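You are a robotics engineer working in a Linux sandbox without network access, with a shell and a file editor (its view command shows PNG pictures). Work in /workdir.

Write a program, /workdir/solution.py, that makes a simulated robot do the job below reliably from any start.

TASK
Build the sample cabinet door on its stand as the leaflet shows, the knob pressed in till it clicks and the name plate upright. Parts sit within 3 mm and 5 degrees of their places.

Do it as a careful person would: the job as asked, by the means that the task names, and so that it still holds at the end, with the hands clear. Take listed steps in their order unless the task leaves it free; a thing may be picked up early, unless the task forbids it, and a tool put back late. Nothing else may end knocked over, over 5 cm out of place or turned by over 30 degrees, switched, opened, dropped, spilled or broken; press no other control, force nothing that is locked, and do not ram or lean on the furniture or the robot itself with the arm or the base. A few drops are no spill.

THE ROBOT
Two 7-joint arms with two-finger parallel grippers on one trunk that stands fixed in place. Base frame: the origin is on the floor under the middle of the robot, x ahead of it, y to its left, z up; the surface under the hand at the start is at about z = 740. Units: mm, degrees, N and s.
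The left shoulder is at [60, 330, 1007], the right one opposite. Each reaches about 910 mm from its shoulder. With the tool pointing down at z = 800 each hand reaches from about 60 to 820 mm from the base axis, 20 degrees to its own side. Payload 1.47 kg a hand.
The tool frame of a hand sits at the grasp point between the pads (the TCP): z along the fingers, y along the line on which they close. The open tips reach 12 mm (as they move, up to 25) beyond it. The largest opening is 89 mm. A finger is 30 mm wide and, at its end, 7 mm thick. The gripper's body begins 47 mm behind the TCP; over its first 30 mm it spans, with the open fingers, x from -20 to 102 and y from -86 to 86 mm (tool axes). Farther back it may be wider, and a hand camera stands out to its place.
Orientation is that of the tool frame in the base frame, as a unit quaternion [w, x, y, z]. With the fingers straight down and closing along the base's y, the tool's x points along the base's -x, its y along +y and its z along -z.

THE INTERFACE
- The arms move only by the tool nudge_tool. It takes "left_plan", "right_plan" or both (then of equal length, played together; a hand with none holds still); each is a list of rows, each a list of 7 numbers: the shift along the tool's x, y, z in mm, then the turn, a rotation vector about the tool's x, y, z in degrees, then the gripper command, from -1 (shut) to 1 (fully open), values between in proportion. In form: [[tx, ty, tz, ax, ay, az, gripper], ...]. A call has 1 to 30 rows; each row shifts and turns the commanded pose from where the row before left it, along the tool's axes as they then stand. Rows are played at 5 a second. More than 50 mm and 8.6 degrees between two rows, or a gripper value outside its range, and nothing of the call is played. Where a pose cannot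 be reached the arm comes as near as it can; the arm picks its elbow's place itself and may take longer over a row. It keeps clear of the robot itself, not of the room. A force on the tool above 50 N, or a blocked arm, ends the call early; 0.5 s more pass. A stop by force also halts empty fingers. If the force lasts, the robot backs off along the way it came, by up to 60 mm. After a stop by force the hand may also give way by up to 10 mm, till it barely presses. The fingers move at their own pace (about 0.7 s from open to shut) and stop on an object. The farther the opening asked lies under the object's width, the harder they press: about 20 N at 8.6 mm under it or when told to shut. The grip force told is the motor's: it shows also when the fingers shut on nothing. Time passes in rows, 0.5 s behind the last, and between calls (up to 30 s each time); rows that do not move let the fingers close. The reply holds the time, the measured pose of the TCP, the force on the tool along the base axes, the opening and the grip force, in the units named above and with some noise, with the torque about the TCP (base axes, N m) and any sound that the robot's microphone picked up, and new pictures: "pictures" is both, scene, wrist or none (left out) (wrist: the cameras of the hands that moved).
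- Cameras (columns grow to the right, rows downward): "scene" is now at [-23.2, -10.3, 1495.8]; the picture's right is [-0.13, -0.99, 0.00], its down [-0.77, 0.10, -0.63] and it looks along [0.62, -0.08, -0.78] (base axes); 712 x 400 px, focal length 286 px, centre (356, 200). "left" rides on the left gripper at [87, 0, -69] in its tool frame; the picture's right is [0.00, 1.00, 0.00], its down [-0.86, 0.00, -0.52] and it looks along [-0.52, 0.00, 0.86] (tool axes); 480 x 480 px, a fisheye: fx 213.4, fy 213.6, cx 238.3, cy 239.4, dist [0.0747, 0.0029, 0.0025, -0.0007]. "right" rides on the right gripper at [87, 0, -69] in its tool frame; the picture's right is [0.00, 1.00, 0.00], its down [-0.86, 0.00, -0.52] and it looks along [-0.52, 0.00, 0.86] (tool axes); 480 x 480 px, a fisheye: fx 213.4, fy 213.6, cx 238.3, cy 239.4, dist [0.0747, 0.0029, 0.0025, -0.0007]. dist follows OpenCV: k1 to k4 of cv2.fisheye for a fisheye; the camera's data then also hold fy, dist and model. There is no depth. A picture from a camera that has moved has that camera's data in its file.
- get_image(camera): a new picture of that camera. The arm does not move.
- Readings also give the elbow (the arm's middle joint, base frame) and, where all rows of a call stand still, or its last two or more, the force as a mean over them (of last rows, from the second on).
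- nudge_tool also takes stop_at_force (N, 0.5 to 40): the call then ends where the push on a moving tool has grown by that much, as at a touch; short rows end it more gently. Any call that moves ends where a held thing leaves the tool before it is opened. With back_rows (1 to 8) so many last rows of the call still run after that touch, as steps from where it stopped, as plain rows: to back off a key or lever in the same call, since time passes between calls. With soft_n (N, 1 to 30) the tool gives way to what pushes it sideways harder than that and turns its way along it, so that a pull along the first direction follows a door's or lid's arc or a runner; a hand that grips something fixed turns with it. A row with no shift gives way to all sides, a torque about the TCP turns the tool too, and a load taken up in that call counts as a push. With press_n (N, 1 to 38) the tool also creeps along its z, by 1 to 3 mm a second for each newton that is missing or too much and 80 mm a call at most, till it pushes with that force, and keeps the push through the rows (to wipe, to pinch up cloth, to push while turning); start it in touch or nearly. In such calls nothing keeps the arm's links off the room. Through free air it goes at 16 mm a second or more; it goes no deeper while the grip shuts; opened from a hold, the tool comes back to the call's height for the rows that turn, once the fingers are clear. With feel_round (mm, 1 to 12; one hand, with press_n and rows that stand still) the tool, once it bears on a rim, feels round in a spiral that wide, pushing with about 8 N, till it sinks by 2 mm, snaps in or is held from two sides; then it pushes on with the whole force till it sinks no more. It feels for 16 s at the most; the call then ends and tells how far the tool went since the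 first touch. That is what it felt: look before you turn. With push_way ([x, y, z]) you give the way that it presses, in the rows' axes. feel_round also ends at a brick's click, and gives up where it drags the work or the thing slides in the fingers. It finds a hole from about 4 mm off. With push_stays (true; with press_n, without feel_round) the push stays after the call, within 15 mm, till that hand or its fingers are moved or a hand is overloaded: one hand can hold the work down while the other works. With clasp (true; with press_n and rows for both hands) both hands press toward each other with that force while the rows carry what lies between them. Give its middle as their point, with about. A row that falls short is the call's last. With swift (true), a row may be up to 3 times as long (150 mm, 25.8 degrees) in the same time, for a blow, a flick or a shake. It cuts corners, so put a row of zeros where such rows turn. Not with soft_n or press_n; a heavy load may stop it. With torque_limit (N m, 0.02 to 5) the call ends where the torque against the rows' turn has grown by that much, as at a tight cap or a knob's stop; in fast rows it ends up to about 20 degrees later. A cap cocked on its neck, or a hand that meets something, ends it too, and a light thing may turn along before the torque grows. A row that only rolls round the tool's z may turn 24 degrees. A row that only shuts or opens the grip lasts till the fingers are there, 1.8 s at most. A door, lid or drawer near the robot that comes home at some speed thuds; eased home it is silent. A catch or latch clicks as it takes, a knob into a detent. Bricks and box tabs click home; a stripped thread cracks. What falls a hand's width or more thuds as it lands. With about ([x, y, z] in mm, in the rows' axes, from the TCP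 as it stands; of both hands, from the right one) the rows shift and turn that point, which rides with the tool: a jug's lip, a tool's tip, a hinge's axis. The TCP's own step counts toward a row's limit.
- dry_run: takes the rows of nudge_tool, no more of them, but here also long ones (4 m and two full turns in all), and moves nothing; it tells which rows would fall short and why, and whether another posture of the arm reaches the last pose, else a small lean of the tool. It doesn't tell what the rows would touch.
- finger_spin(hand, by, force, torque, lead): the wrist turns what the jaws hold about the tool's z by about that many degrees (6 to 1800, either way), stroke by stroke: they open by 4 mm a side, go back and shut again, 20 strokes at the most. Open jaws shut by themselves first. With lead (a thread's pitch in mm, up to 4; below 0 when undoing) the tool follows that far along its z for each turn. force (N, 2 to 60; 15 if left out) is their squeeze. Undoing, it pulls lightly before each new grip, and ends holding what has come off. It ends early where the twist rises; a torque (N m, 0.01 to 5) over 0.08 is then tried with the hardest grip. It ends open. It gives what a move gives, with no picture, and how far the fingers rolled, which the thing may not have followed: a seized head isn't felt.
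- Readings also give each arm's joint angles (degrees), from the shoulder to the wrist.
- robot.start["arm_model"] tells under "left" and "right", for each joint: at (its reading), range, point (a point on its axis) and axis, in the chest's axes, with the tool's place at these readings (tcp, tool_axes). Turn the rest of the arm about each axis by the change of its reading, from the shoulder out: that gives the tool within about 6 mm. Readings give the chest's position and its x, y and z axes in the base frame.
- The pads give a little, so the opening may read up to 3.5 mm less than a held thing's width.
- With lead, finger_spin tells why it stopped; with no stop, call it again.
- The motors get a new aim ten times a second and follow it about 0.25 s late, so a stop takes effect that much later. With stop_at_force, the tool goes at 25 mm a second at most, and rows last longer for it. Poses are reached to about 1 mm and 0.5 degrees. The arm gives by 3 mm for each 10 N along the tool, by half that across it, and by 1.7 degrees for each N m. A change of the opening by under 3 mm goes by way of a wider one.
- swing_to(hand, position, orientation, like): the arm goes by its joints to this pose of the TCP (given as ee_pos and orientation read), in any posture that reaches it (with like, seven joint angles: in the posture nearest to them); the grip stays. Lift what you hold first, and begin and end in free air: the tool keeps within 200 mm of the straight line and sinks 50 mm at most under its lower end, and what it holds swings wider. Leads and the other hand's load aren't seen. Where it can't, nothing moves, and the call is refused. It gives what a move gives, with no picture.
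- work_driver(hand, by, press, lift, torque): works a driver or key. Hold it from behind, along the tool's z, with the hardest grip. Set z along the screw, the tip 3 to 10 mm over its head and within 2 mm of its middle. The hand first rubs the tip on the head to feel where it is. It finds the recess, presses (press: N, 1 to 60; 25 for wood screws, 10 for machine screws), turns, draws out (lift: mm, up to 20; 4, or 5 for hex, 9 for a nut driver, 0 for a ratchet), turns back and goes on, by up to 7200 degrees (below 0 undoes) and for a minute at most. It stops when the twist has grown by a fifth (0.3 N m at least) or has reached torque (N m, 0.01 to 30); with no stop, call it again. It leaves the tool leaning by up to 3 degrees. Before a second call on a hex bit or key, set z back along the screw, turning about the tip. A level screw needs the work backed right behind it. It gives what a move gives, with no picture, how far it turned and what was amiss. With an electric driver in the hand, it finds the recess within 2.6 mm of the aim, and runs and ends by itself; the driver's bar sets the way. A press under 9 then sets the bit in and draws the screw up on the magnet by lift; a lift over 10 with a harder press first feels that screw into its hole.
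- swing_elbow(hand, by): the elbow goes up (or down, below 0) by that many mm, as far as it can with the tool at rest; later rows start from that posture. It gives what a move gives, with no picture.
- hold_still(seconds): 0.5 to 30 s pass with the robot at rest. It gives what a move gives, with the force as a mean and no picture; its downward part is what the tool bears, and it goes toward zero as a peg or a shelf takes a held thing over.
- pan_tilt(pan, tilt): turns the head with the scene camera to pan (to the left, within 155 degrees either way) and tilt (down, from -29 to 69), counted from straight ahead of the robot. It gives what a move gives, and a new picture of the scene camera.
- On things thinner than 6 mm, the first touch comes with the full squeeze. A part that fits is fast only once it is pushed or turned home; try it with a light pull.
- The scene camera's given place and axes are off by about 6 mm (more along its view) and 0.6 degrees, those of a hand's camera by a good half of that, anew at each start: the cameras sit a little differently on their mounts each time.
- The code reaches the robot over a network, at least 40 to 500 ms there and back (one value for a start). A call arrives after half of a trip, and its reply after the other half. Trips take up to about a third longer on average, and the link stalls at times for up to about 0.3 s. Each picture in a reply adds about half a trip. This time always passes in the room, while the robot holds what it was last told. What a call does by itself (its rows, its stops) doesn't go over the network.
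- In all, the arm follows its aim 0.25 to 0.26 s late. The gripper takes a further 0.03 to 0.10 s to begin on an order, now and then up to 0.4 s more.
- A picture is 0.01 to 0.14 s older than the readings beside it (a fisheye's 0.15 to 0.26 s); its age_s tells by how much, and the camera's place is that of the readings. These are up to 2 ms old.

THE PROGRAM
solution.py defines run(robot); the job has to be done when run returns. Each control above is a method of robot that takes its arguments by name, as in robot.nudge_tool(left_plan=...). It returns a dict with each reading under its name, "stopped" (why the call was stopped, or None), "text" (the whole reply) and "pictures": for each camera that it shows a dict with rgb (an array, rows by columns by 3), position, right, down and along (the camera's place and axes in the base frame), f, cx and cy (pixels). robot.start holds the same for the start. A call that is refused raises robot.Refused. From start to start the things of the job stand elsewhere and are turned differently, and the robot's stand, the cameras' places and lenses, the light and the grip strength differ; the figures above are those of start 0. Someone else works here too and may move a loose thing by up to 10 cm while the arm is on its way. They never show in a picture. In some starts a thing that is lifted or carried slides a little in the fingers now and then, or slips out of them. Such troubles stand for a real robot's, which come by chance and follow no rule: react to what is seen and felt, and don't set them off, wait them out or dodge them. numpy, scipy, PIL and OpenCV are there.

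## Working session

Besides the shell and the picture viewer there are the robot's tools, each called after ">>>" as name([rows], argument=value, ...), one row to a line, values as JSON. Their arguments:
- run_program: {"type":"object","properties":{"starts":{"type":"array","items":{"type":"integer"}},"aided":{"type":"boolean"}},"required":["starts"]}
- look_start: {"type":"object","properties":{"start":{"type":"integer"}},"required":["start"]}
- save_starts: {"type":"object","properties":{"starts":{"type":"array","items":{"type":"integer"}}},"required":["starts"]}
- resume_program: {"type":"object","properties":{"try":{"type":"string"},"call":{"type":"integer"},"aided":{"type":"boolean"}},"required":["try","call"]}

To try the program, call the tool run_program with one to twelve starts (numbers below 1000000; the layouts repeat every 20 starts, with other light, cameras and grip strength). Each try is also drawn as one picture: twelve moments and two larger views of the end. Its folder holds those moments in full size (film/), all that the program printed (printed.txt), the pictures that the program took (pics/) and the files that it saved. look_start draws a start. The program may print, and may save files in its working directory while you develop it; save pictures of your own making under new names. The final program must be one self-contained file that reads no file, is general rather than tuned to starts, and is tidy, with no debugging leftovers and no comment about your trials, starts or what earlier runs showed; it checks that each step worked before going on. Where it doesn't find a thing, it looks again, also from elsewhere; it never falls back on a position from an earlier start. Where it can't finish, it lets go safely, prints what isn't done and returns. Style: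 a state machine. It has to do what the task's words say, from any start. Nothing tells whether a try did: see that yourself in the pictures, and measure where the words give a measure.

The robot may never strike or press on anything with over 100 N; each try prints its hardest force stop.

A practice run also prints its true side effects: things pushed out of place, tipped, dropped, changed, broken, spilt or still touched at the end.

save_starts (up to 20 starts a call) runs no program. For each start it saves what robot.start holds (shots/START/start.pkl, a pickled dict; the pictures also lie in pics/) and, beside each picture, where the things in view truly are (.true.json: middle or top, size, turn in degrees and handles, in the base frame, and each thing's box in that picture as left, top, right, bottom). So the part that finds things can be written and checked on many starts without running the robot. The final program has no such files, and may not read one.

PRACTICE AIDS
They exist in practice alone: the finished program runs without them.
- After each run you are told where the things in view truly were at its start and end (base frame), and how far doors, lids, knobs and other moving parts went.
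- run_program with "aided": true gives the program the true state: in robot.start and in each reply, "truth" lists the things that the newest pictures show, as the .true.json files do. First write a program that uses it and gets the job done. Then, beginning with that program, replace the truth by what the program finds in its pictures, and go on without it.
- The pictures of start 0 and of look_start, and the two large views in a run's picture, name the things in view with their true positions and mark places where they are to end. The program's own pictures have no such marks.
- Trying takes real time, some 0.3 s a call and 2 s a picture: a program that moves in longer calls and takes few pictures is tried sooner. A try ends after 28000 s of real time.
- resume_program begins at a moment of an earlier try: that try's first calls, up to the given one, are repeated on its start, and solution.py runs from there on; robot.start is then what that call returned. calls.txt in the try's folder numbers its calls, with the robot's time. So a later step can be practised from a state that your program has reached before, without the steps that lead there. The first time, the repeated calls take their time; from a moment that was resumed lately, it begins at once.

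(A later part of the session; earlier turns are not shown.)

```bash
cd /workdir/dev; cat job.py | sed -n 291,540p
```

```text
            log('  touch', rig.now[hand + '_contact_force'], rig.tool(hand)[:3, 3] - T[:3, 3])
            self.barred.append(grasp)
            self.planner.wary = True
            raise Trouble('the fingers met something')
        log('  free', rig.now[hand + '_mean force'])
        offset = (inv(rig.tool(hand)) @ part.T - inv(grasp.G))[:3, 3]
        rig.grip(hand, 0)
        log('  grip', rig.opening(hand), rig.now[hand + '_gripper_force'])
        if abs(rig.opening(hand) - grasp.width + 1) > 3:
            self.barred.append(grasp)
            raise Trouble('the fingers did not shut on the part')
        part.T, part.hand, part.base = shifted(inv(grasp.G), offset * (1, 0, 1)), hand, None
        rig.loads[hand], rig.sounds, self.anchor = grasp.width, '', part.T
        self.doubts.discard(self.step.part)
        self.planner.wary, self.parted = False, None
        return self.take_over if self.giver else self.lift

    def lift(self):
        """Draws the part up, clear of its holder and its neighbours."""
        rig, hand = self.rig, self.hand
        self.retreat = shifted(rig.aims[hand], LIFT * Z)
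        if not rig.line(hand, self.retreat, 5, stop_at_force=15):
            raise Trouble('the part does not come up')
        self.sight()
        return self.carry

    def reroute(self):
        """Plans anew for the part as it is held: to its seat, or else down onto the table."""
        part, near = self.part, self.rig.joints(self.hand)
        self.grasp = self.grasp._replace(G=inv(part.T))
        unfit = self.early or self.troubles >= TRIES or self.stand.T is None or self.step.part in self.doubts
        seats = [] if unfit else self.goals()
        for goals in (seats, sum(self.planner.lay_goals(part, self.spots), [])):
            found = [d for d in (self.planner.place(part, self.grasp, near, goal) for goal in goals) if d]
            if found:
                self.delivery = min(found, key=lambda d: d.cost)
                return self.carry
        raise Trouble('no place in reach for the part')

    def carry(self):
        """Takes the part to its joint, or to its place on the table."""
        self.park(OTHER[self.hand])
        if not self.travel(self.hand, self.delivery.stretch):
            raise Trouble('no free route with the part')
        self.retreat = self.rig.aims[self.hand]
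        return self.hold_out if self.relay else self.align if self.delivery.goal.travel else self.lay

    def hold_out(self):
        """Holds the part where the other hand is to take it; to that hand it is like a part at rest."""
        self.sight()
        self.rig.settle(self.hand, self.delivery.goal.T @ inv(self.part.T))
        self.giver = self.grasp._replace(G=inv(self.part.T))
        self.part.T, self.part.hand = self.delivery.goal.T, None
        _, self.grasp, self.pick, self.delivery = self.relay
        self.hand, self.relay, self.retreat = self.grasp.hand, None, None
        return self.reach

    def take_over(self):
        """Takes the first hand off the part."""
        rig, giver = self.rig, self.giver
        self.giver, self.retreat = None, None
        rig.grip(giver.hand, slack(giver.width))
        rig.shift(giver.hand, -BACK_OFF * rig.aims[giver.hand][:3, 2], 10)
        self.sight()
        return self.carry

    def lay(self):
        """Lowers the part onto the table and lets go."""
        rig, hand, part, goal = self.rig, self.hand, self.part, self.delivery.goal
        self.sight()
        rig.line(hand, shifted(goal.T @ inv(part.T), HOVER * Z))
        rig.shift(hand, (self.delivery.short - HOVER - 1) * Z, 1.5, stop_at_force=3)
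        self.let_go(goal.T, BACK_OFF)
        self.doubts.add(self.step.part)
        self.troubles, self.barred = self.troubles + 1, []
        return self.go_on if self.early else self.choose

    def let_go(self, T, distance):
        """Opens the hand on the part, which stays at T, and draws back."""
        rig, hand = self.rig, self.hand
        self.part.T, self.part.hand = T, None
        self.retreat = shifted(rig.aims[hand], -distance * rig.aims[hand][:3, 2])
        rig.grip(hand, slack(self.grasp.width))
        rig.line(hand, self.retreat, 10)

    # ---- states: joining

    def check_door(self, views):
        """Brings the stand's place up to date; it has to be about where it was."""
        before = self.stand.T
        if not self.bench.follow(self.stand, views):
            log('  door unseen', self.bench.last.support, self.bench.last.seen)
            self.lost = self.stand
            raise Trouble('the stand is not where it was')
        log('  door', (inv(before) @ self.stand.T)[:2, 3], yaw_of(inv(before) @ self.stand.T), self.bench.last.support, self.bench.last.seen)
        if max(gap(before, self.stand.T)) > 6:
            raise Trouble('the stand has been moved')

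    def align(self):
        """Looks at the part and its joint; a wide part that hides the joint is first held aside."""
        rig, hand = self.rig, self.hand
        self.seat = inv(self.stand.T) @ self.delivery.goal.T
        views = [self.sight()]
        if self.part.shape is CROWN:
            across = self.stand.T[:3, 1]
            rig.shift(hand, -100 * across * np.sign(across @ self.stand.middle))
            views.append(rig.look(hand))
            rig.line(hand, self.retreat)
        self.check_door(views)
        self.retreat = self.home(self.step.travel + HOVER)
        rig.line(hand, self.retreat)
        if not rig.line(hand, self.home(self.step.travel + 6), 5, stop_at_force=4):
            raise Trouble('the part met something before its joint')
        self.check_door([self.sight()] + views[1:])
        return self.click if self.part.shape is KNOB else self.enter

    def probes(self, spread=1.0):
        """Sets the part just before its joint, again and again, with a new look now and then.

        The places lie on a spiral; in every third round, on the line along which the part can swivel in the fingers.
        """
        rig, hand, step = self.rig, self.hand, self.step
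        pitch, joint = (0.55, 0.8, 0.45, 1.1)[self.troubles % 4], (self.stand.T @ self.seat)[:3, 3]
        for k in range(20):
            if k:
                rig.shift(hand, -self.way * (step.travel + 3 - self.short()))
            if k % 6 == 2:
                self.sight()
            out = np.sqrt(max(0, k - 1))
            aside = self.stand.T[:3, :3] @ (rot(step.way, 137.5 * k + 50 * self.troubles) @ X * spread * pitch * out)
            if self.troubles % 3 == 2:
                aside = unit(np.cross(self.way, rig.aims[hand][:3, 1])) * 0.6 * k * (-1) ** k
            twist = pivot(joint, self.way, 0.15 * out * np.sin(1.7 * k))
            rig.settle(hand, shifted(twist @ self.home(step.travel + 3), aside))
            rel(self, 'aligned')
            yield
        raise Trouble('the part does not go in')

    def enter(self):
        """Feels for the joint with light touches; the plate, which is held stiffly, can also be slid round on its rim."""
        rig, hand, travel = self.rig, self.hand, self.step.travel
        entered = travel - min(5, travel / 2)
        for _ in self.probes():
            rig.shift(hand, self.way * (3 + min(10, travel)), 1.5, stop_at_force=3)
            rel(self, 'entered')
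            if self.short() >= entered and self.part.shape is PLATE:
                rig.press(hand, self.way, 8, feel_round=2.5)
                rel(self, 'felt')
            if self.short() < entered:
                return self.insert

    def insert(self):
        """Slides the part down its joint and presses it home."""
        rig, hand, end = self.rig, self.hand, self.delivery.short
        while self.short() > end + 1:
            before = self.short()
            rig.shift(hand, self.way * min(80, before - end), 4, stop_at_force=6)
            rel(self, 'on')
            if self.short() > before - 2:
                break
        if not end:
            rig.press(hand, self.way, 12)
            rel(self, 'pressed')
            rig.shift(hand, -3.5 * self.way)
        if self.short() > self.step.slide + 3:
            raise Trouble('the part sticks in its joint')
        return self.release

    def click(self):
        """Pushes the knob in till it is heard to click, and brings the door back upright. Failing that, it is gripped afresh."""
        rig, hand = self.rig, self.hand
        self.doubts.add(self.step.part)
        for _ in self.probes((0.7, 1, 1.4)):
            for force, short in ((3, np.inf), (5, 2.5), (7, 0)):
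                rig.shift(hand, self.way * (self.short() + 11), 0.8, stop_at_force=force)
                rig.call('hold_still', seconds=0.5)
                rel(self, 'pushed')
                if rig.clicked():
                    rig.shift(hand, self.way * self.short(), 2)
                    return self.release
                if self.short() > short:
                    break

    def release(self):
        """Lets go of the part in its joint."""
        depth = self.step.travel - self.delivery.short
        self.let_go(self.stand.T @ self.seat, BACK_OFF + max(0, depth - 60))
        return self.verify

    def verify(self):
        """Looks whether the part sits where it should."""
        part = self.part
        if not self.bench.sits(part, self.stand, self.seat, [self.rig.look(self.hand)]):
            self.parted, part.T = part.middle, None
            raise Trouble('the part is not seen in its seat')
        return self.choose

    # ---- states: trouble and the end

    def recover(self):
        """Takes the hand out of whatever it is in, and goes on from what is known. An empty hand opens first."""
        rig, hand = self.rig, self.hand
        if self.todo and self.part.hand and hand not in rig.loads:
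            self.parted = apply(rig.tool(hand), self.part.middle)
            self.part.hand, self.part.T = None, None
        if self.pick and hand not in rig.loads:
            rig.grip(hand, self.pick.opening)
        if self.retreat is not None:
            rig.line(hand, self.retreat, 5, stop_at_force=20)
            self.retreat = None
        giver, self.giver, self.relay = self.giver, None, None
        if giver:
            self.hand = self.part.hand = giver.hand
            self.grasp, self.anchor, self.part.T = giver, inv(giver.G), inv(giver.G)
            return self.recover
        if not self.todo or self.troubles >= TRIES:
            return self.give_up
        if self.lost or not self.surveyed:
            return self.survey
        if self.part.T is None:
            return self.seek
        if not self.part.hand:
            views = self.close_ups(self.part.middle, 2)
            if not views or not self.bench.follow(self.part, views):
                self.lost = self.part
                return self.survey
        return self.choose

    def give_up(self):
        """Puts down what a hand still holds, and takes both hands out of the way."""
        if self.todo and self.part.hand:
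            return self.reroute
        if self.early and self.surveyed:
            return self.go_on
        for hand in HANDS:
            self.park(hand)


def run(robot):
    Builder(robot).run()
```

```bash
cd /workdir/dev; cat rig.py find.py
```

```text
# ---------------------------------------------------------------- the robot

class Trouble(Exception):
    """A step did not go as planned."""


class Refusal(Trouble):
    """The robot did not take an order."""


class Rig:
    """The robot's controls, its latest readings, and how its cameras sit on their mounts."""

    def __init__(self, robot):
        self.robot, self.now = robot, robot.start
        chest = pose(self.now['chest position'], np.array(self.now['chest axes']).T)
        self.chains = {h: Chain(self.now['arm_model'][h], chest) for h in HANDS}
        self.orders = {h: 1.0 for h in HANDS}
        self.loads, self.sounds = {}, ''
        self.aims = {h: self.tool(h) for h in HANDS}
        self.mounts = {name: np.zeros(6) for name in (*HANDS, 'scene')}

    def call(self, control, **arguments):
        try:
            self.now = getattr(self.robot, control)(**arguments)
        except self.robot.Refused as refusal:
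            raise Refusal(f'{control} was refused: {refusal}')
        self.sounds += str(self.now.get('heard') or '')
        for hand, width in list(self.loads.items()):
            if self.opening(hand) < max(1.5, width - 6):
                del self.loads[hand]
                self.aims[hand] = self.tool(hand)
                raise Trouble(f'the {hand} hand lost its load')
        return self.now

    def clicked(self):
        return 'snap' in self.sounds or 'click' in self.sounds

    def tool(self, hand):
        w, x, y, z = self.now[f'{hand}_orientation']
        return pose(self.now[f'{hand}_ee_pos'], Rotation.from_quat([x, y, z, w]).as_matrix())

    def joints(self, hand):
        return vec(*self.now[f'{hand}_joint angles'])

    def opening(self, hand):
        return float(np.clip(self.now[f'{hand}_opening'], 0, WIDEST))

    def touching(self, hand):
        """Whether an empty hand at rest bears on something."""
        return norm(vec(*self.call('hold_still', seconds=0.5)[f'{hand}_mean force'])) > 2.5

    def arm(self, hand):
        """The solids of one arm and its hand as they stand."""
        links = self.chains[hand].forward(self.joints(hand))[1][0]
        return np.vstack([solids(self.tool(hand), hand_boxes(self.opening(hand)))[0], links])

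    def play(self, hand, steps, **options):
        rows = [[*map(float, step), self.orders[hand]] for step in steps]
        return self.call('nudge_tool', **{f'{hand}_plan': rows}, **options)

    def line(self, hand, T, step=20.0, **options):
        """Moves the tool straight from its last aim to T. False if a force stopped it."""
        start = self.aims[hand]
        distance, angle = gap(start, T)
        n = int(max(distance / step, angle / 6)) + 1
        way = [blend(start, T, t) for t in np.linspace(0, 1, n + 1)]
        steps = [np.r_[D[:3, 3], rotvec(D[:3, :3])] for D in (inv(a) @ b for a, b in zip(way, way[1:]))]
        stopped = any(self.play(hand, steps[k:k + 30], **options)['stopped'] for k in range(0, n, 30))
        self.aims[hand] = self.tool(hand) if stopped else T
        return not stopped

    def shift(self, hand, d, step=20.0, **options):
        return self.line(hand, shifted(self.aims[hand], d), step, **options)

    def settle(self, hand, T, within=0.5):
        """Moves to T through free air, and corrects the aim till the tool reads as there."""
        self.line(hand, T)
        for _ in range(3):
            distance, angle = gap(self.tool(hand), T)
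            if distance < within and angle < 0.25:
                break
            self.aims[hand] = blend(T, self.tool(hand), 0.8)
            self.line(hand, T)

    def swing(self, hand, T, q):
        """Goes by the joints to T in the posture q; where that is refused, by short straight moves along that way."""
        x, y, z, w = Rotation.from_matrix(T[:3, :3]).as_quat()
        try:
            free = not self.call('swing_to', hand=hand, position=T[:3, 3].tolist(), orientation=[w, x, y, z], like=q.tolist())['stopped']
            self.aims[hand] = T
        except Refusal:
            log('  REFUSED', self.joints(hand), q, self.joints('left'), self.joints('right'))
            way = self.chains[hand].forward(np.linspace(self.joints(hand), q, 5))[0]
            free = all(self.line(hand, stop) for stop in (*way[1:-1], T))
        if not free or max(gap(self.tool(hand), T)) > 10:
            self.aims[hand] = self.tool(hand)
            raise Trouble(f'the {hand} arm was stopped on its way')

    def grip(self, hand, opening):
        self.loads.pop(hand, None)
        self.orders[hand] = float(np.clip(2 * opening / WIDEST - 1, -1, 1))
        self.play(hand, [np.zeros(6)])

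    def press(self, hand, way, force, rows=5, **options):
        """Creeps along way till the tool pushes with this force."""
        way = self.tool(hand)[:3, :3].T @ way
        self.play(hand, np.zeros((rows, 6)), press_n=force, push_way=way.tolist(), **options)
        self.aims[hand] = self.tool(hand)

    def look(self, camera):
        self.call('hold_still', seconds=0.5)
        return self.view(camera, self.robot.get_image(camera=camera)['pictures'][camera])

    def view(self, camera, data):
        blocks = [solids(self.tool(h), finger_boxes(self.opening(h)))[0] if h == camera else self.arm(h) for h in HANDS]
        return View(camera, data, self.mounts[camera], {h: self.tool(h) for h in HANDS}, np.vstack(blocks))


# ---------------------------------------------------------------- finding things

BINS = 12


def open_sight(view, bodies):
    """A mask of the pixels that show neither the robot nor these bodies."""
    h, w = view.image.shape[:2]
    mask = view.inside(np.dstack(np.meshgrid(np.arange(w), np.arange(h))).astype(float)).astype(np.uint8)
    lattice = np.array(np.meshgrid(*[np.linspace(-1, 1, 5)] * 3)).reshape(3, -1).T
    for s in np.vstack([grown(view.blocks, 2.0)] + [b.solids(view.tools) for b in bodies]):
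        C = apply(inv(view.T), s[0] + (lattice * s[4]) @ s[1:4])
        C = C[C[:, 2] > 0.2 * norm(C)]
        if len(C) > 2:
            cv2.fillConvexPoly(mask, cv2.convexHull(view.pixel(C).round().astype(np.int32)), 0)
    return mask


def tone(picture):
    r, g, b = np.moveaxis(np.log(picture + 6), -1, 0)
    return np.stack([(r + g + b) / 3, r - b, g - (r + b) / 2], -1)


def table_tone(view):
    """The table's colour in this picture: that of the bluer half of what shows of its middle."""
    P = np.dstack(np.meshgrid(np.arange(220, 740, 8.0), np.arange(-550, 350, 8.0), TABLE)).reshape(-1, 3)
    P = P[view.visible(P)]
    if len(P) < 50:
        return vec(4.5, -0.5, 0.0)
    tones = tone(view.sample(view.project(P)[None])[0])
    return np.median(tones[tones[:, 1] < np.percentile(tones[:, 1], 10) + 0.2], axis=0)


def template(shape, rest, spacing):
    """What shows of a resting shape from above: points on its edges, their ways, points on its faces, their tones."""
    def along(length, fewest, most):
        n = int(np.clip(length / spacing, fewest, most))
        return (np.arange(n) + 0.5) / n

    edges, faces = [], []
    for a, b in apply(rest, shape.lines):
        if abs(unit(b - a)[2]) < 0.93:
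            edges += [np.r_[a + t * (b - a), unit(b - a)] for t in along(norm(b - a), 2, 10)]
    for (low, high), colour in zip(shape.boxes, shape.tones):
        for k in np.nonzero(np.abs(rest[2, :3]) > 0.25)[0]:
            shares = [[float(rest[2, k] > 0)] if i == k else 0.1 + 0.8 * along(high[i] - low[i], 1, 5) for i in range(3)]
            faces += [np.r_[apply(rest, low + t * (high - low)), colour] for t in np.reshape(np.meshgrid(*shares), (3, -1)).T]
    blocks = grown(solids(rest, shape.boxes)[0], 0.4)
    edges, faces = (rows[unhidden(Z * 1e5, rows[:, :3] + Z * 2, blocks)] for rows in map(np.array, (edges, faces)))
    return edges[:, :3], edges[:, 3:], faces[:, :3], faces[:, 3].astype(int)


class TopView:
    """Pictures laid onto level planes over a patch of the table, to search them for shapes."""

    def __init__(self, views, x, y, cell, hidden=(), blur=0):
        self.views, self.cell, self.blur = views, cell, blur
        self.xs, self.ys = np.arange(*x, cell), np.arange(*y, cell)
        self.masks = [open_sight(v, hidden) for v in views]
        self.tables = [table_tone(v).astype(np.float32) for v in views]
        self.layers = {}

    def layer(self, z):
        """At height z: how plainly an edge runs through each place (by direction, then in any), and each tone's match."""
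        if z in self.layers:
            return self.layers[z]
        P = np.dstack(np.meshgrid(self.xs, self.ys, z, indexing='ij'))
        count = np.full(P.shape[:2], 0.02, np.float32)
        total = count * np.float32([0.35] * (BINS + 1) + [0.5] * len(TONES))[:, None, None]
        for view, mask, table in zip(self.views, self.masks, self.tables):
            C = apply(inv(view.T), P)
            uv = cv2.resize(view.pixel(C).astype(np.float32), None, fx=2, fy=2)
            shown = cv2.erode(view.sample(uv, mask), np.ones((7, 7), np.uint8))[::2, ::2] * (C[..., 2] > 0)
            weight = (shown * 500.0 * max(view.T[2, 3] - z, 0) / (C * C).sum(2)).astype(np.float32)
            picture = tone(cv2.resize(view.sample(uv), P.shape[1::-1], interpolation=cv2.INTER_AREA)) - table
            gx, gy = (cv2.Sobel(picture[..., :2], -1, *order) / 4 for order in ((0, 1), (1, 0)))
            xx, yy, xy = (gx * gx).sum(2), (gy * gy).sum(2), (gx * gy).sum(2)
            strength = np.clip((np.sqrt(xx + yy) - 0.06) / 0.2, 0, 1)
            for k, a in enumerate(np.arange(BINS + 1, dtype=np.float32) * 2 * np.pi / BINS):
                match = (np.cos(a) * (yy - xx) - np.sin(a) * 2 * xy) / (xx + yy + 1e-6)
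                edge = strength * np.clip((match - 0.55) / 0.3, 0, 1) if k < BINS else strength * 0.7
                total[k] += cv2.dilate(edge, np.ones((2 * self.blur + 1,) * 2, np.uint8)) * weight
            for k, (middle, spread) in enumerate(TONES):
                total[BINS + 1 + k] += weight / (1 + (np.maximum(np.abs(picture - middle) / spread - 0.7, 0) ** 2).sum(2)) ** 2
            count += weight
        self.layers[z] = total / count
        return self.layers[z]

    def mean(self, P, channels, i, j):
        """The mean of the layers' channels under the points P, moved to each of the places i, j."""
        total = 0
        for (x, y, z), k in zip(P, channels):
            rows = np.clip(i + round(x / self.cell), 0, len(self.xs) - 1)
            columns = np.clip(j + round(y / self.cell), 0, len(self.ys) - 1)
            total = total + self.layer(4 * round(z / 4))[k].take(rows * len(self.ys) + columns)
        return total / len(P)

    def search(self, shape, rest, yaws, n=3):
        """The n best places of a shape that rests so, turned by one of these angles, as (score, pose)."""
        edges, ways, faces, tones = template(shape, rest, 2.5 * self.cell)
        best, turn = np.zeros((2, len(self.xs), len(self.ys)))
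        i, j = np.indices(best.shape).reshape(2, -1)
        near = np.argsort(norm(faces[:, :2]))[:5]
        likely = ndimage.maximum_filter(self.mean(faces[near], BINS + 1 + tones[near], i, j).reshape(best.shape), 3).ravel()
        keep = np.argsort(-likely)[:20000]
        i, j = i[keep], j[keep]
        for yaw in yaws:
            R = rot(Z, yaw)
            bins = np.round((np.arctan2(ways[:, 1], ways[:, 0]) + np.radians(yaw)) / np.pi * BINS).astype(int) % BINS
            score = self.mean(edges @ R.T, np.where(np.abs(ways[:, 2]) > 0.4, BINS, bins), i, j)
            score *= 0.25 + 0.75 * self.mean(faces @ R.T, BINS + 1 + tones, i, j)
            better = score > best[i, j]
            best[i[better], j[better]], turn[i[better], j[better]] = score[better], yaw
        smooth = best + 0.1 * cv2.blur(best, (5, 5))
        i, j = np.nonzero(smooth == ndimage.maximum_filter(smooth, 7))
        return [(best[i[k], j[k]], flat_pose(self.xs[i[k]], self.ys[j[k]], 0, turn[i[k], j[k]]) @ rest)
                for k in np.argsort(-smooth[i, j])[:n]]


def surroundings(body, views, others):
    """The top view of the patch within which someone may have moved a body."""
    radius = body.shape.radius
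    return TopView(views, *(body.middle[:2, None] + vec(-1, 1) * (115 + radius)), min(2.5, radius / 15), others)


def bare_spots(views):
    """The places before the robot round which the pictures show nothing but table, nearest the middle first."""
    top = TopView(views, (180, 560), (-520, 380), 5)
    bare = np.pad(top.layer(TABLE)[BINS + 1 + BARE] > 0.6, 1)
    room = ndimage.distance_transform_edt(bare)[1:-1, 1:-1] * top.cell
    spots = [vec(top.xs[i], top.ys[j]) for i, j in np.argwhere(room > 60) if i % 8 == j % 8 == 0]
    return sorted(spots, key=lambda spot: norm(spot - (380, 0)))


def locate(shape, top, others, rests, yaws=(0, 360), mounts=()):
    """The body of this shape that best explains the pictures of a top view, or None. These mounts may yet be off."""
    steps = int((yaws[1] - yaws[0]) / min(15, np.degrees(1.5 * top.cell / shape.radius))) + 2
    hits = [hit for rest in rests for hit in top.search(shape, rest, np.linspace(*yaws, steps))]
    hits.sort(key=lambda hit: -hit[0])
    best, most, given = None, 0.0, np.array(mounts)
    for score, T in hits[:8]:
        if score < max(0.3, 0.6 * hits[0][0]):
            break
        for turn in (0, 180) if yaws[1] - yaws[0] > 180 else (0,):
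            body = Body(shape, pivot(apply(T, shape.middle), Z, turn) @ T)
            fit([(body, top.views, table_moves(body))], others, (7, 4, 2), mounts)
            for mount, before in zip(mounts, given):
                mount[:] = before
            crowded = any(clearance(body.solids({})[None], b.solids(top.views[0].tools))[0] < -6 for b in others)
            if body.evidence * score > most and not crowded:
                best, most = body, body.evidence * score
    return best


def locate_leaning(shape, top, others):
    """The same for a thing that has fallen and may lean on others. Its main block is sought, then the best fits are varied."""
    size = np.ptp(shape.boxes[0], axis=0)
    axes, length = np.eye(3)[np.argsort(-size)], size.max()
    frame = pose(R=axes * np.linalg.det(axes)) @ pose(-shape.boxes[0].mean(0))
    main = np.sort(apply(frame, shape.boxes[0]), axis=0)
    block, hits = Shape(shape.tones[:1], [main], wire(main)), []
    for roll, (rise, lift) in product((0, 45, 90, 135), ((0, 30), (28, 0), (50, 0), (75, 0))):
        R = rot(Y, np.degrees(np.arctan(rise / length))) @ rot(X, roll)
        hits += top.search(block, shifted(block.resting(R), lift * Z), np.arange(0, 360, np.degrees(2 * top.cell / block.radius)), 2)
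    ground = np.vstack([FIXTURES] + [b.solids(top.views[0].tools) for b in others])
    flips, random = [pose(R=rot(axis, 180)) for axis in (0 * X, X, Y, Z)], np.random.default_rng(0)

    def trial(T):
        body = Body(shape, T @ frame)
        fit([(body, top.views, moves(body.T, (6, 6, 6), (6, 6, 6), body.middle))], others, (7, 4, 2))
        return body.evidence / (1 + (clearance(body.solids({})[None], ground)[0] / 12) ** 2), body

    pool = [trial(T @ flip) for _, T in sorted(hits, key=lambda hit: -hit[0])[:8] for flip in flips[:2]]
    for k in range(120):
        pool.sort(key=lambda entry: -entry[0])
        spread = random.normal(0, 1 - k / 150, (2, 3))
        change = pose(spread[0] * (length / 12, 3, 3), rot(spread[1] * (20, 3, 2))) @ flips[k % 4]
        pool.append(trial(pool[random.integers(6 - k // 20)][1].T @ inv(frame) @ change))
    log('   pool', [round(w) for w, _ in pool[:6]], [round(w) for w, _ in pool[-30:]])
    return max(pool, key=lambda entry: entry[0])[1]


class Bench(dict):
    """The things on the bench by name, and what the pictures tell of their places."""

    def __init__(self):
        super().__init__({name: Body(shape) for name, shape in KIT.items()})
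        for name, (holder, place) in PACKED.items():
            self[name].base, self[name].seat = self[holder], pose(place)

    def known(self, *without):
        return [b for b in self.values() if b.T is not None and b not in without]

    def family(self, body):
        """The base that a body sits in, or the body itself, and then all that sits in that."""
        root = body.base or body
        return [root] + [b for b in self.values() if b.base is root]

    def whole(self, body):
        """A body's family as one new body."""
        root, *riders = self.family(body)
        shape = root.shape
        for rider in riders:
            shape = shape.joined(rider.shape, rider.seat)
        return Body(shape, root.T)

    def put(self, body, T):
        """Sets the pose of a body's family; None forgets it."""
        root, *riders = self.family(body)
        root.T = T
        for rider in riders:
            rider.T = None if T is None else T @ rider.seat

    def find(self, body, views, anyhow=False, mounts=(), fell=None):
        """Searches for a body's family: near its place if it has one, or round the point where it fell. anyhow: also in unlikely rests."""
        whole, others = self.whole(body), self.known(*self.family(body))
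        shape = whole.shape
        if whole.T is not None:
            top = surroundings(whole, views, others)
        elif fell is not None:
            top = TopView(views, *(fell[:2, None] + vec(-300, 300)), *((4, others, 1) if shape.radius > 100 else (2.5, others)))
        elif shape is LEAFLET:
            top = TopView(views[:1], (550, 1080), (-520, 350), 6, others, blur=1)
        else:
            top = TopView(views, (150, 900), (-720, 480), *((4, others, 1) if shape.radius > 100 else (2.5, others)))
        rests = [shape.resting(R) for R in shape.rests[:None if anyhow else shape.usual]]
        found = locate(shape, top, others, rests, (-130, -50) if shape is LEAFLET else (0, 360), mounts)
        if anyhow and body.shape.handles and not (found and found.support > 0.62):
            rival = locate_leaning(shape, top, others)
            log('  leaning', found and (found.support, found.evidence), rival and (rival.support, rival.evidence))
            found = rival if rival and (not found or rival.evidence > 1.2 * found.evidence + 3) else found
        self.last = found  #dev
        if found and found.support > 0.42:
            self.put(body, found.T)
            return True
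        return False

    def follow(self, body, views):
        """Brings the place of a body's family up to date, also if it was moved. False if it is not to be seen."""
        whole, others = self.whole(body), self.known(*self.family(body))
        rest = shifted(whole.T, -whole.middle * (1, 1, 0))
        rival = locate(whole.shape, surroundings(whole, views, others), others, [rest], (-50, 50))
        fit([(whole, views, table_moves(whole, 3, 2))], others)
        if rival and rival.support > 0.5 and rival.evidence > 1.15 * whole.evidence + 2:
            whole = rival
        if whole.support > 0.33:
            self.put(body, whole.T)
        self.last = whole  #dev
        return whole.support > 0.33

    def in_hand(self, part, anchor, views, width):
        """Fits a held part from where it was known to lie. True if it has plainly slid or swivelled since."""
        others, down = self.known(part), -views[0].tools[part.hand][2, :3]
        pads = pose((0, 0, tip_reach(width) - 10), rot(Y, np.degrees(np.arctan2(down[0], down[2]))))
        stay = Body(part.shape, anchor, part.hand)
        fit([(stay, views, moves(inv(pads) @ anchor, (0.8, 0.4, 0.8), (0.5, 0.6, 0.5), np.zeros(3)))], others, (3, 2))
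        best, most = stay, 1.04 * stay.found + 1
        for slide in (2, 7, 13, 19):
            for turn in (0, -5, 5, -11, 11, -18, 18):
                start = pose(slide * Z, rot(Y, turn)) @ inv(pads) @ anchor
                trial = Body(part.shape, pads @ start, part.hand)
                fit([(trial, views, moves(start, (1.2, 0.4, 2.5), (0.5, 3, 0.5), np.zeros(3)))], others, (6, 3, 2))
                distance, angle = gap(inv(anchor) @ pads, inv(trial.T) @ pads)
                worth = trial.found * min(1, stay.seen / max(trial.seen, 1)) - 0.3 * (distance + angle)
                if worth > most:
                    best, most = trial, worth
        D = inv(pads) @ best.T @ inv(anchor) @ pads  #dev
        log('  held', D[:3, 3], rotvec(D[:3, :3]), best.support, stay.found, best.found, 'SLID' * (best is not stay))
        part.T = best.T
        return best is not stay

    def in_fingers(self, part, view):
        """Fits a small held part across the hand camera's line of sight; along it the picture tells too little."""
        sight, trials = tool_pose(part.middle, part.middle - CAMERA, X), []
        for aside in (0, -4, 4):
            trial = Body(part.shape, shifted(part.T, aside * sight[:3, 0]), part.hand)
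            fit([(trial, [view], moves(inv(sight) @ part.T, (2, 0.3, 0), (0, 0, 0)))], self.known(part), (7, 4, 3))
            trials.append((trial.found - 1.2 * gap(trial.T, part.T)[0], trial))
        best = max(trials, key=lambda t: t[0])[1]
        log('  held', (best.T - part.T)[:3, 3], best.support, [round(t.found) for _, t in trials])
        if best.support > 0.45 and best.found > 15:
            part.T = best.T

    def sits(self, part, base, seat, views):
        """Whether the pictures show a part in this seat of a base. If so, it joins that family."""
        whole, trial, middle = self.whole(base), Body(part.shape, base.T @ seat), pose(part.shape.middle)
        jobs = [(whole, views, table_moves(whole, 2, 1)), (trial, views, moves(trial.T, (2, 2, 2), (1, 1, 1), trial.middle))]
        fit(jobs, self.known(part, *self.family(base)), (4, 3, 2))
        distance, angle = gap(whole.T @ seat @ middle, trial.T @ middle)
        log('   sits', distance, angle, trial.support, trial.seen)
        if trial.support > 0.45 and distance < 4.5 and angle < 5:
            part.T, part.base, part.seat = base.T @ seat, base, seat
        return part.base is base

    def calibrate(self, views, mounts):
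        """Fits the cameras' mounts and the things' places to all these pictures at once."""
        roots = [b for b in self.known(self['leaflet'], self['knob']) if not b.base and not b.hand]
        wholes = [self.whole(b) for b in roots]
        others = self.known(*[member for b in roots for member in self.family(b)])
        fit([(w, views, table_moves(w)) for w in wholes], others, (8, 5, 3, 2), mounts)
        for root, whole in zip(roots, wholes):
            self.put(root, whole.T)
```

```bash
cd /workdir/dev; cat kin.py vision.py aid.py
```

```text
# ---------------------------------------------------------------- hand and arm

HANDS = ('left', 'right')
WIDEST = 89.0
CAMERA = vec(87, 0, -69)
HAND_BOXES = [box(-22, 30, -53, 53, -80, -47), box(-38, 38, -56, 56, -160, -77), box(20, 108, -22, 22, -105, -47),
              box(20, 80, -12, 12, -135, -100), box(-60, -36, -22, 22, -125, -77), box(-42, 42, -42, 42, -195, -160)]


def tip_reach(opening):
    """How far the finger tips reach beyond the TCP."""
    return np.sqrt(55.0 ** 2 - (opening / 2 - 8.9) ** 2) - 30.0


def finger_boxes(opening):
    """Pads, ribs and links of both fingers, in the tool frame."""
    w, t = opening / 2, tip_reach(opening)
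    one = [box(-15, 15, w, w + 7, t - 38, t), box(-9, 9, w, w + 11.5, t - 38, t - 4), box(-8, 8, w, w + 15, t - 38, t - 12),
           box(-20, 20, w + 1, w + 23, t - 52, t - 33), box(-20, 20, w * 0.7, w + 42, -60, t - 46)]
    return one + [np.sort(b * (1, -1, 1), axis=0) for b in one]


def hand_boxes(opening):
    return finger_boxes(opening) + HAND_BOXES


class Chain:
    """One arm's joints and links. Its model is kept as it stands with all joints at zero."""

    def __init__(self, model, chest):
        self.limits = np.array(model['range'], float)
        M, points, axes = chest, [], []
        for at, point, axis in zip(model['at'], np.array(model['point']), unit(np.array(model['axis']))):
            points.append(apply(M, point))
            axes.append(M[:3, :3] @ axis)
            M = M @ pivot(point, axis, -at)
        self.points, self.axes = np.array(points), np.array(axes)
        self.tool = M @ pose(model['tcp'], np.array(model['tool_axes']).T)
        self.side = np.sign(self.points[0, 1])
        self.easy = vec(*model['at'][:6], 0)
        shoulder, elbow, wrist = self.points[[0, 3, 4]]
        self.links = {2: [shoulder + box(-60, 60, -60, 60, -60, 230), elbow + box(-90, 60, -95, 95, -70, 60)],
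                      3: [elbow + box(-130, 0, -70, 70, -20, 130), wrist + box(-50, 50, -50, 50, -220, -100)],
                      4: [wrist + box(-48, 48, -85, 85, -110, 45)],
                      5: [wrist + box(-120, 0, -48, 48, -65, 60)]}

    def forward(self, Q):
        """Tool poses and the links' solids for rows of joint angles."""
        Q = np.reshape(Q, (-1, 7))
        M, links = np.eye(4), []
        for k, (point, axis) in enumerate(zip(self.points, self.axes)):
            step = np.tile(np.eye(4), (len(Q), 1, 1))
            step[:, :3, :3] = spins(axis, Q[:, k])
            step[:, :3, 3] = point - step[:, :3, :3] @ point
            M = M @ step
            if k in self.links:
                links.append(solids(M, self.links[k]))
        return M @ self.tool, np.hstack(links)

    def postures(self, T):
        """The joint angles that reach T, found by stepping through the last joint, and their costs."""
        a, (shoulder, elbow, wrist, flange) = self.axes, self.points[[0, 3, 4, 6]]
        G = T @ inv(self.tool)
        q7 = np.arange(-168.0, 169.0, 3.0)
        R7 = spins(a[6], -q7)
        W = apply(G, turned(R7, wrist - flange) + flange)
        upper, fore = elbow - shoulder, wrist - elbow
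        lu, lf, reach = norm(upper), norm(fore), norm(W - shoulder)
        ok = (reach < lu + lf - 8) & (reach > 150)
        if not ok.any():
            return np.zeros((0, 7)), np.zeros(0)
        q7, Rw, W, reach = q7[ok], G[:3, :3] @ R7[ok], W[ok], reach[ok]
        bend = np.degrees(np.arccos((reach ** 2 - lu ** 2 - lf ** 2) / (2 * lu * lf)))
        q4 = (angle_about(a[3], fore, upper) + bend + 90) % 360 - 90
        R4 = spins(a[3], q4)
        have, want = unit(upper + turned(R4, fore)), unit(W - shoulder)
        hinge = unit(np.cross(have, want))
        Ra = spins(hinge, angle_about(hinge, have, want))
        roll, pitch = turned(Ra @ R4, a[4]), turned(Rw, a[5])
        C = (roll * want).sum(1) * (pitch * want).sum(1)
        A, B = (roll * pitch).sum(1) - C, (np.cross(want, roll) * pitch).sum(1)
        ratio = -C / (np.hypot(A, B) + 1e-9)
        found = []
        for way in (1, -1):
            Rs = spins(want, np.degrees(np.arctan2(B, A) + way * np.arccos(np.clip(ratio, -1, 1)))) @ Ra
            M = back(Rs @ R4) @ Rw
            q5, q6 = angle_about(a[4], a[5], turned(M, a[5])), angle_about(a[5], turned(back(M), a[4]), a[4])
            lean = turned(Rs, a[2])
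            for flip in (1, -1):
                q2 = flip * np.degrees(np.arccos(np.clip(lean @ a[2], -1, 1)))
                R2 = spins(a[1], q2)
                q1 = angle_about(a[0], turned(R2, a[2]), lean)
                q3 = angle_about(a[2], a[1], turned(back(spins(a[0], q1) @ R2) @ Rs, a[1]))
                rows = np.column_stack([q1, q2, q3, q4, q5, q6, q7, shoulder + turned(Rs, upper), reach])
                found.append(rows[np.abs(ratio) < 1])
        found = np.vstack(found)
        room = np.minimum(found[:, :7] - self.limits[:, 0], self.limits[:, 1] - found[:, :7])
        ok = (room.min(1) > 6) & (found[:, 9] > shoulder[2] - 60)
        q, E, reach, room = found[ok, :7], found[ok, 7:10], found[ok, 10], room[ok]
        cost = (np.maximum(0, 1 - room / 35) ** 2).sum(1) * 3
        cost += ((shoulder[2] + lu - E[:, 2]) / 150) ** 2 + (np.maximum(0, 400 - self.side * E[:, 1]) / 150) ** 2
        cost += np.minimum((np.maximum(0, q[:, 1] + 25) / 25) ** 2, 2.0)
        cost += (np.maximum(0, reach - 600) / 30) ** 2 + (q[:, 4] / 90) ** 2 + (np.abs(q[:, 2]) > 120) * 2.0
        return q, cost


# ---------------------------------------------------------------- pictures and edge fitting

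def grown(blocks, by):
    return blocks + vec(0, 0, 0, 0, by)[:, None]


class View:
    """One picture, its lens, where camera and hands were, and the robot's solids that stood in its way."""

    def __init__(self, name, data, mount, tools, blocks):
        self.name, self.mount, self.tools, self.blocks = name, mount, tools, blocks
        self.image = data['rgb'].astype(np.float32)
        self.light = 255 * (self.image / 255) ** 2.2
        self.given = pose(data['position'], np.column_stack([data['right'], data['down'], data['along']]))
        self.focal = vec(data['f'], data.get('fy', data['f']))
        self.centre = vec(data['cx'], data['cy'])
        self.dist = data.get('dist')

    @property
    def T(self):
        return self.given @ pose(self.mount[:3], rot(self.mount[3:]))

    def pixel(self, C):
        """Pixels of points given in the camera's frame."""
        if self.dist is None:
            return self.centre + self.focal * C[..., :2] / np.maximum(C[..., 2:], 1.0)
        r = np.hypot(C[..., 0], C[..., 1]) + 1e-9
        a = np.arctan2(r, C[..., 2])
        k, s = self.dist, a * a
        scale = a * (1 + s * (k[0] + s * (k[1] + s * (k[2] + s * k[3])))) / r
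        return self.centre + self.focal * C[..., :2] * scale[..., None]

    def project(self, P):
        return self.pixel(apply(inv(self.T), P))

    def inside(self, uv):
        """Which pixels show the room; a hand camera has a round picture with the palm at its foot."""
        h, w = self.image.shape[:2]
        ok = (uv > 3).all(-1) & (uv[..., 0] < w - 4) & (uv[..., 1] < h - 4)
        if self.dist is not None:
            ok &= (norm(uv - self.centre) < 258) & (uv[..., 1] < 362)
        return ok

    def sample(self, uv, image=None):
        image = self.image if image is None else image
        grid = uv.reshape(-1, uv.shape[-2], 2).astype(np.float32)
        out = cv2.remap(image, grid, None, cv2.INTER_LINEAR, borderMode=cv2.BORDER_REPLICATE)
        return out.reshape(uv.shape[:-1] + image.shape[2:])

    def visible(self, P, bodies=()):
        """Which points are in the picture and hidden neither by these bodies nor by the robot."""
        blocks = [grown(self.blocks, 1.5)] + [grown(b.solids(self.tools), -0.15) for b in bodies]
        ok = self.inside(self.project(P))
        ok[ok] = unhidden(self.T[:3, 3], P[ok], np.vstack(blocks))
        return ok

    def on_outline(self, P, ways, body):
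        """Which points of a body's edges have the background on one side of them."""
        eye, blocks = self.T[:3, 3], body.solids(self.tools)
        aside = 1.3 * unit(np.cross(P - eye, ways))
        return unhidden(eye, 2 * (P + aside) - eye, blocks) | unhidden(eye, 2 * (P - aside) - eye, blocks)


class Track:
    """The edges found in one view near those of one body."""

    KEPT = 3

    def __init__(self, view, body, others, reach):
        self.view, self.body = view, body
        shape, T = body.shape, body.placed(view.tools)
        P = apply(T, shape.points)
        uv = view.project(P)
        way = view.project(P + shape.ways @ T[:3, :3].T) - uv
        size = norm(way)
        ok = view.visible(P, [body] + [b for b in others if b is not body]) & (size > 0.12)
        dark = shape.tones[0] == BLACK
        if dark:
            ok &= view.on_outline(P, shape.ways @ T[:3, :3].T, body)
        self.points, uv, way = shape.points[ok], uv[ok], unit(way[ok])
        self.weight = np.minimum(size[ok] * shape.spacing[ok] / 3, 1.0)
        self.normal = np.column_stack([-way[:, 1], way[:, 0]])
        if not ok.any():
            return
        self.zoom = view.focal[0] / norm(P[ok] - view.T[:3, 3]).mean()
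        steps = np.arange(-reach - 1.5, reach + 1.51, 0.5)
        line = uv[:, None] + steps[:, None] * self.normal[:, None]
        profile = np.mean([view.sample(line + s * way[:, None], view.light) for s in (-1.5, -0.5, 0.5, 1.5)], axis=0)
        slope = norm(profile[:, 3:] - profile[:, :-3])
        level = norm(profile[:, 3:] + profile[:, :-3]) / 2
        steps = (steps[3:] + steps[:-3]) / 2
        a, b, c = slope[:, :-2], slope[:, 1:-1], slope[:, 2:]
        contrast = np.where((b > a) & (b >= c), 0.45 * b / (level[:, 1:-1] + (0.6 if dark else 10)), 0)
        place = steps[1:-1] + 0.25 * (a - c) / np.minimum(a - 2 * b + c, -1e-6)
        best = np.argsort(-contrast, axis=1)[:, :self.KEPT]
        contrast = np.take_along_axis(contrast, best, 1)
        self.strength = np.clip((contrast - 0.025) / 0.1, 0, 1) * np.sqrt(contrast / (contrast[:, :1] + 1e-6))
        self.found = np.take_along_axis(place, best, 1) + (uv * self.normal).sum(1)[:, None]

    def linearise(self, scale):
        """Misses (px), weights, and their slopes by the body's and the camera's six motions."""
        view = self.view
        M = inv(view.T) @ self.body.placed(view.tools)
        C = apply(M, self.points)
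        at = (view.pixel(C) * self.normal).sum(1)
        slope = np.column_stack([((view.pixel(C + 0.1 * e) * self.normal).sum(1) - at) * 10 for e in (X, Y, Z)])
        misses = self.found - at[:, None]
        weights = self.strength / (1 + (misses / scale) ** 2) ** 2
        pick = weights.argmax(1)[:, None]
        own = slope @ M[:3, :3]
        by_body = np.hstack([own, np.radians(np.cross(self.points, own))])
        by_camera = -np.hstack([slope, np.radians(np.cross(C, slope))])
        miss, weight = np.take_along_axis(misses, pick, 1)[:, 0], np.take_along_axis(weights, pick, 1)[:, 0]
        return miss, weight * self.weight, by_body, by_camera


def fit(jobs, others=(), reaches=(6, 3, 2), mounts=()):
    """Moves bodies (and camera mounts) till their edges lie on those in the pictures.

    jobs: (body, views, motions); the columns of motions are the likely moves of the body in its own frame.
    """
    mount_moves = np.diag([3.0, 3.0, 4.0, 0.4, 0.4, 0.4])
    edges = np.cumsum([0] + [m.shape[1] for _, _, m in jobs] + [6] * len(mounts))
    spans = [slice(a, b) for a, b in zip(edges, edges[1:])]
    total = np.concatenate([np.zeros(edges[len(jobs)])] + [mount / np.diag(mount_moves) for mount in mounts])
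    others = list(others) + [b for b, _, _ in jobs if b not in others]
    for reach in reaches:
        tracks = [(k, Track(v, b, others, reach)) for k, (b, views, _) in enumerate(jobs) for v in views]
        tracks = [(k, t) for k, t in tracks if len(t.points)]
        for scale in (reach * 0.7, reach * 0.5, reach * 0.4, reach * 0.4):
            H, g = np.eye(len(total)), -total
            for k, track in tracks:
                miss, weight, by_body, by_camera = track.linearise(scale)
                J = np.zeros((len(miss), len(total)))
                J[:, spans[k]] = by_body @ jobs[k][2]
                for mount, span in zip(mounts, spans[len(jobs):]):
                    if mount is track.view.mount:
                        J[:, span] = by_camera @ mount_moves
                weight = weight / scale ** 2
                H, g = H + J.T @ (J * weight[:, None]), g + J.T @ (weight * miss)
            step = np.linalg.solve(H, g)
            total = total + step
            for (body, _, motions), span in zip(jobs, spans):
                move = motions @ step[span]
                body.T = body.T @ pose(move[:3], rot(move[3:]))
            for mount, span in zip(mounts, spans[len(jobs):]):
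                mount += mount_moves @ step[span]
    for k, (body, _, _) in enumerate(jobs):
        mine = [t for n, t in tracks if n == k]
        body.seen = sum(t.weight.sum() for t in mine)
        body.found = sum(t.linearise(max(1.5, 1.1 * t.zoom))[1].sum() for t in mine)


def moves(T, shift, turn, centre=None):
    """Likely motions of a body at T: mm along and degrees about the axes of the frame that T is given in."""
    R, arm = T[:3, :3].T, np.zeros(3) if centre is None else T[:3, 3] - centre
    columns = [np.r_[R @ e, 0, 0, 0] * s for e, s in zip((X, Y, Z), shift) if s]
    columns += [np.r_[R @ np.radians(np.cross(e, arm)), R @ e] * a for e, a in zip((X, Y, Z), turn) if a]
    return np.column_stack(columns)


def table_moves(body, shift=10.0, turn=6.0):
    """Likely motions of a body that rests on something level."""
    return moves(body.T, (shift, shift, 0), (0, 0, turn), body.middle)




import pickle, traceback
np.set_printoptions(precision=2, suppress=True, linewidth=200)
SHOTS = []; LOG = open('log.txt', 'w'); _print = print
def log(*a):
    _print(*[np.round(x, 1 if isinstance(x, np.ndarray) else 2) if isinstance(x, (np.ndarray, float)) else x for x in a], file=LOG, flush=True)
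def print(*a):
    log('PRINT', *a); _print(*a)
_call = Rig.call; _view = Rig.view; N = [0]
def call(self, control, **kw):
    try: return _call(self, control, **kw)
    finally:
        r = self.now
        ex = {k: v for k, v in r.items() if not k.startswith(('left_', 'right_', 'chest', 'head', 'stopped in')) and k not in ('text', 'time', 'truth', 'pictures') and v and 'allow' not in k}
        if 'as much as was asked' in str(ex.get('stopped')): del ex['stopped']
        if ex: log('   !', control, r['time'], {k[-30:]: (v[-110:] if isinstance(v, str) else v) for k, v in ex.items()})
def look(self, camera):
    self.call('hold_still', seconds=0.5)
    g = self.robot.get_image(camera=camera); self.truth = g.get('truth')
    return self.view(camera, g['pictures'][camera])
def view(self, camera, data):
    v = _view(self, camera, data); tr = getattr(self, 'truth', None) or self.now.get('truth') or []; self.truth = None
    if isinstance(tr, dict): tr = tr['things']
    B = BUILDER[0].bench; names = {id(b): k for k, b in B.items()}
    SHOTS.append(dict(tag='/'.join(f.name for f in traceback.extract_stack()[-5:-1] if f.name not in ('look', 'run')), name=camera, data=data, tools=v.tools, blocks=v.blocks, truth=tr, time=self.now['time'],
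                      joints={h: self.joints(h) for h in HANDS}, opening={h: self.opening(h) for h in HANDS}, model=self.robot.start.get('arm_model'),
                      mount=v.mount.copy(), bodies={k: (b.T, b.hand, b.base and names[id(b.base)], b.seat) for k, b in B.items()}))
    log('     #%d' % (len(SHOTS) - 1), camera, self.now['time'])
    return v
Rig.call, Rig.look, Rig.view = call, look, view
def rel(self, tag):
    D = inv(self.stand.T) @ self.rig.tool(self.hand) @ self.part.T @ inv(self.seat)
    log('  ', tag, apply(D, self.seat[:3, 3]) - self.seat[:3, 3], self.rig.now[self.hand + '_contact_force'])
BUILDER = []
def run(robot):
    b = Builder(robot); BUILDER.append(b)
    try: experiment(b) if 'experiment' in globals() else b.run()
    finally: pickle.dump(SHOTS, open('shots.pkl', 'wb'))
```

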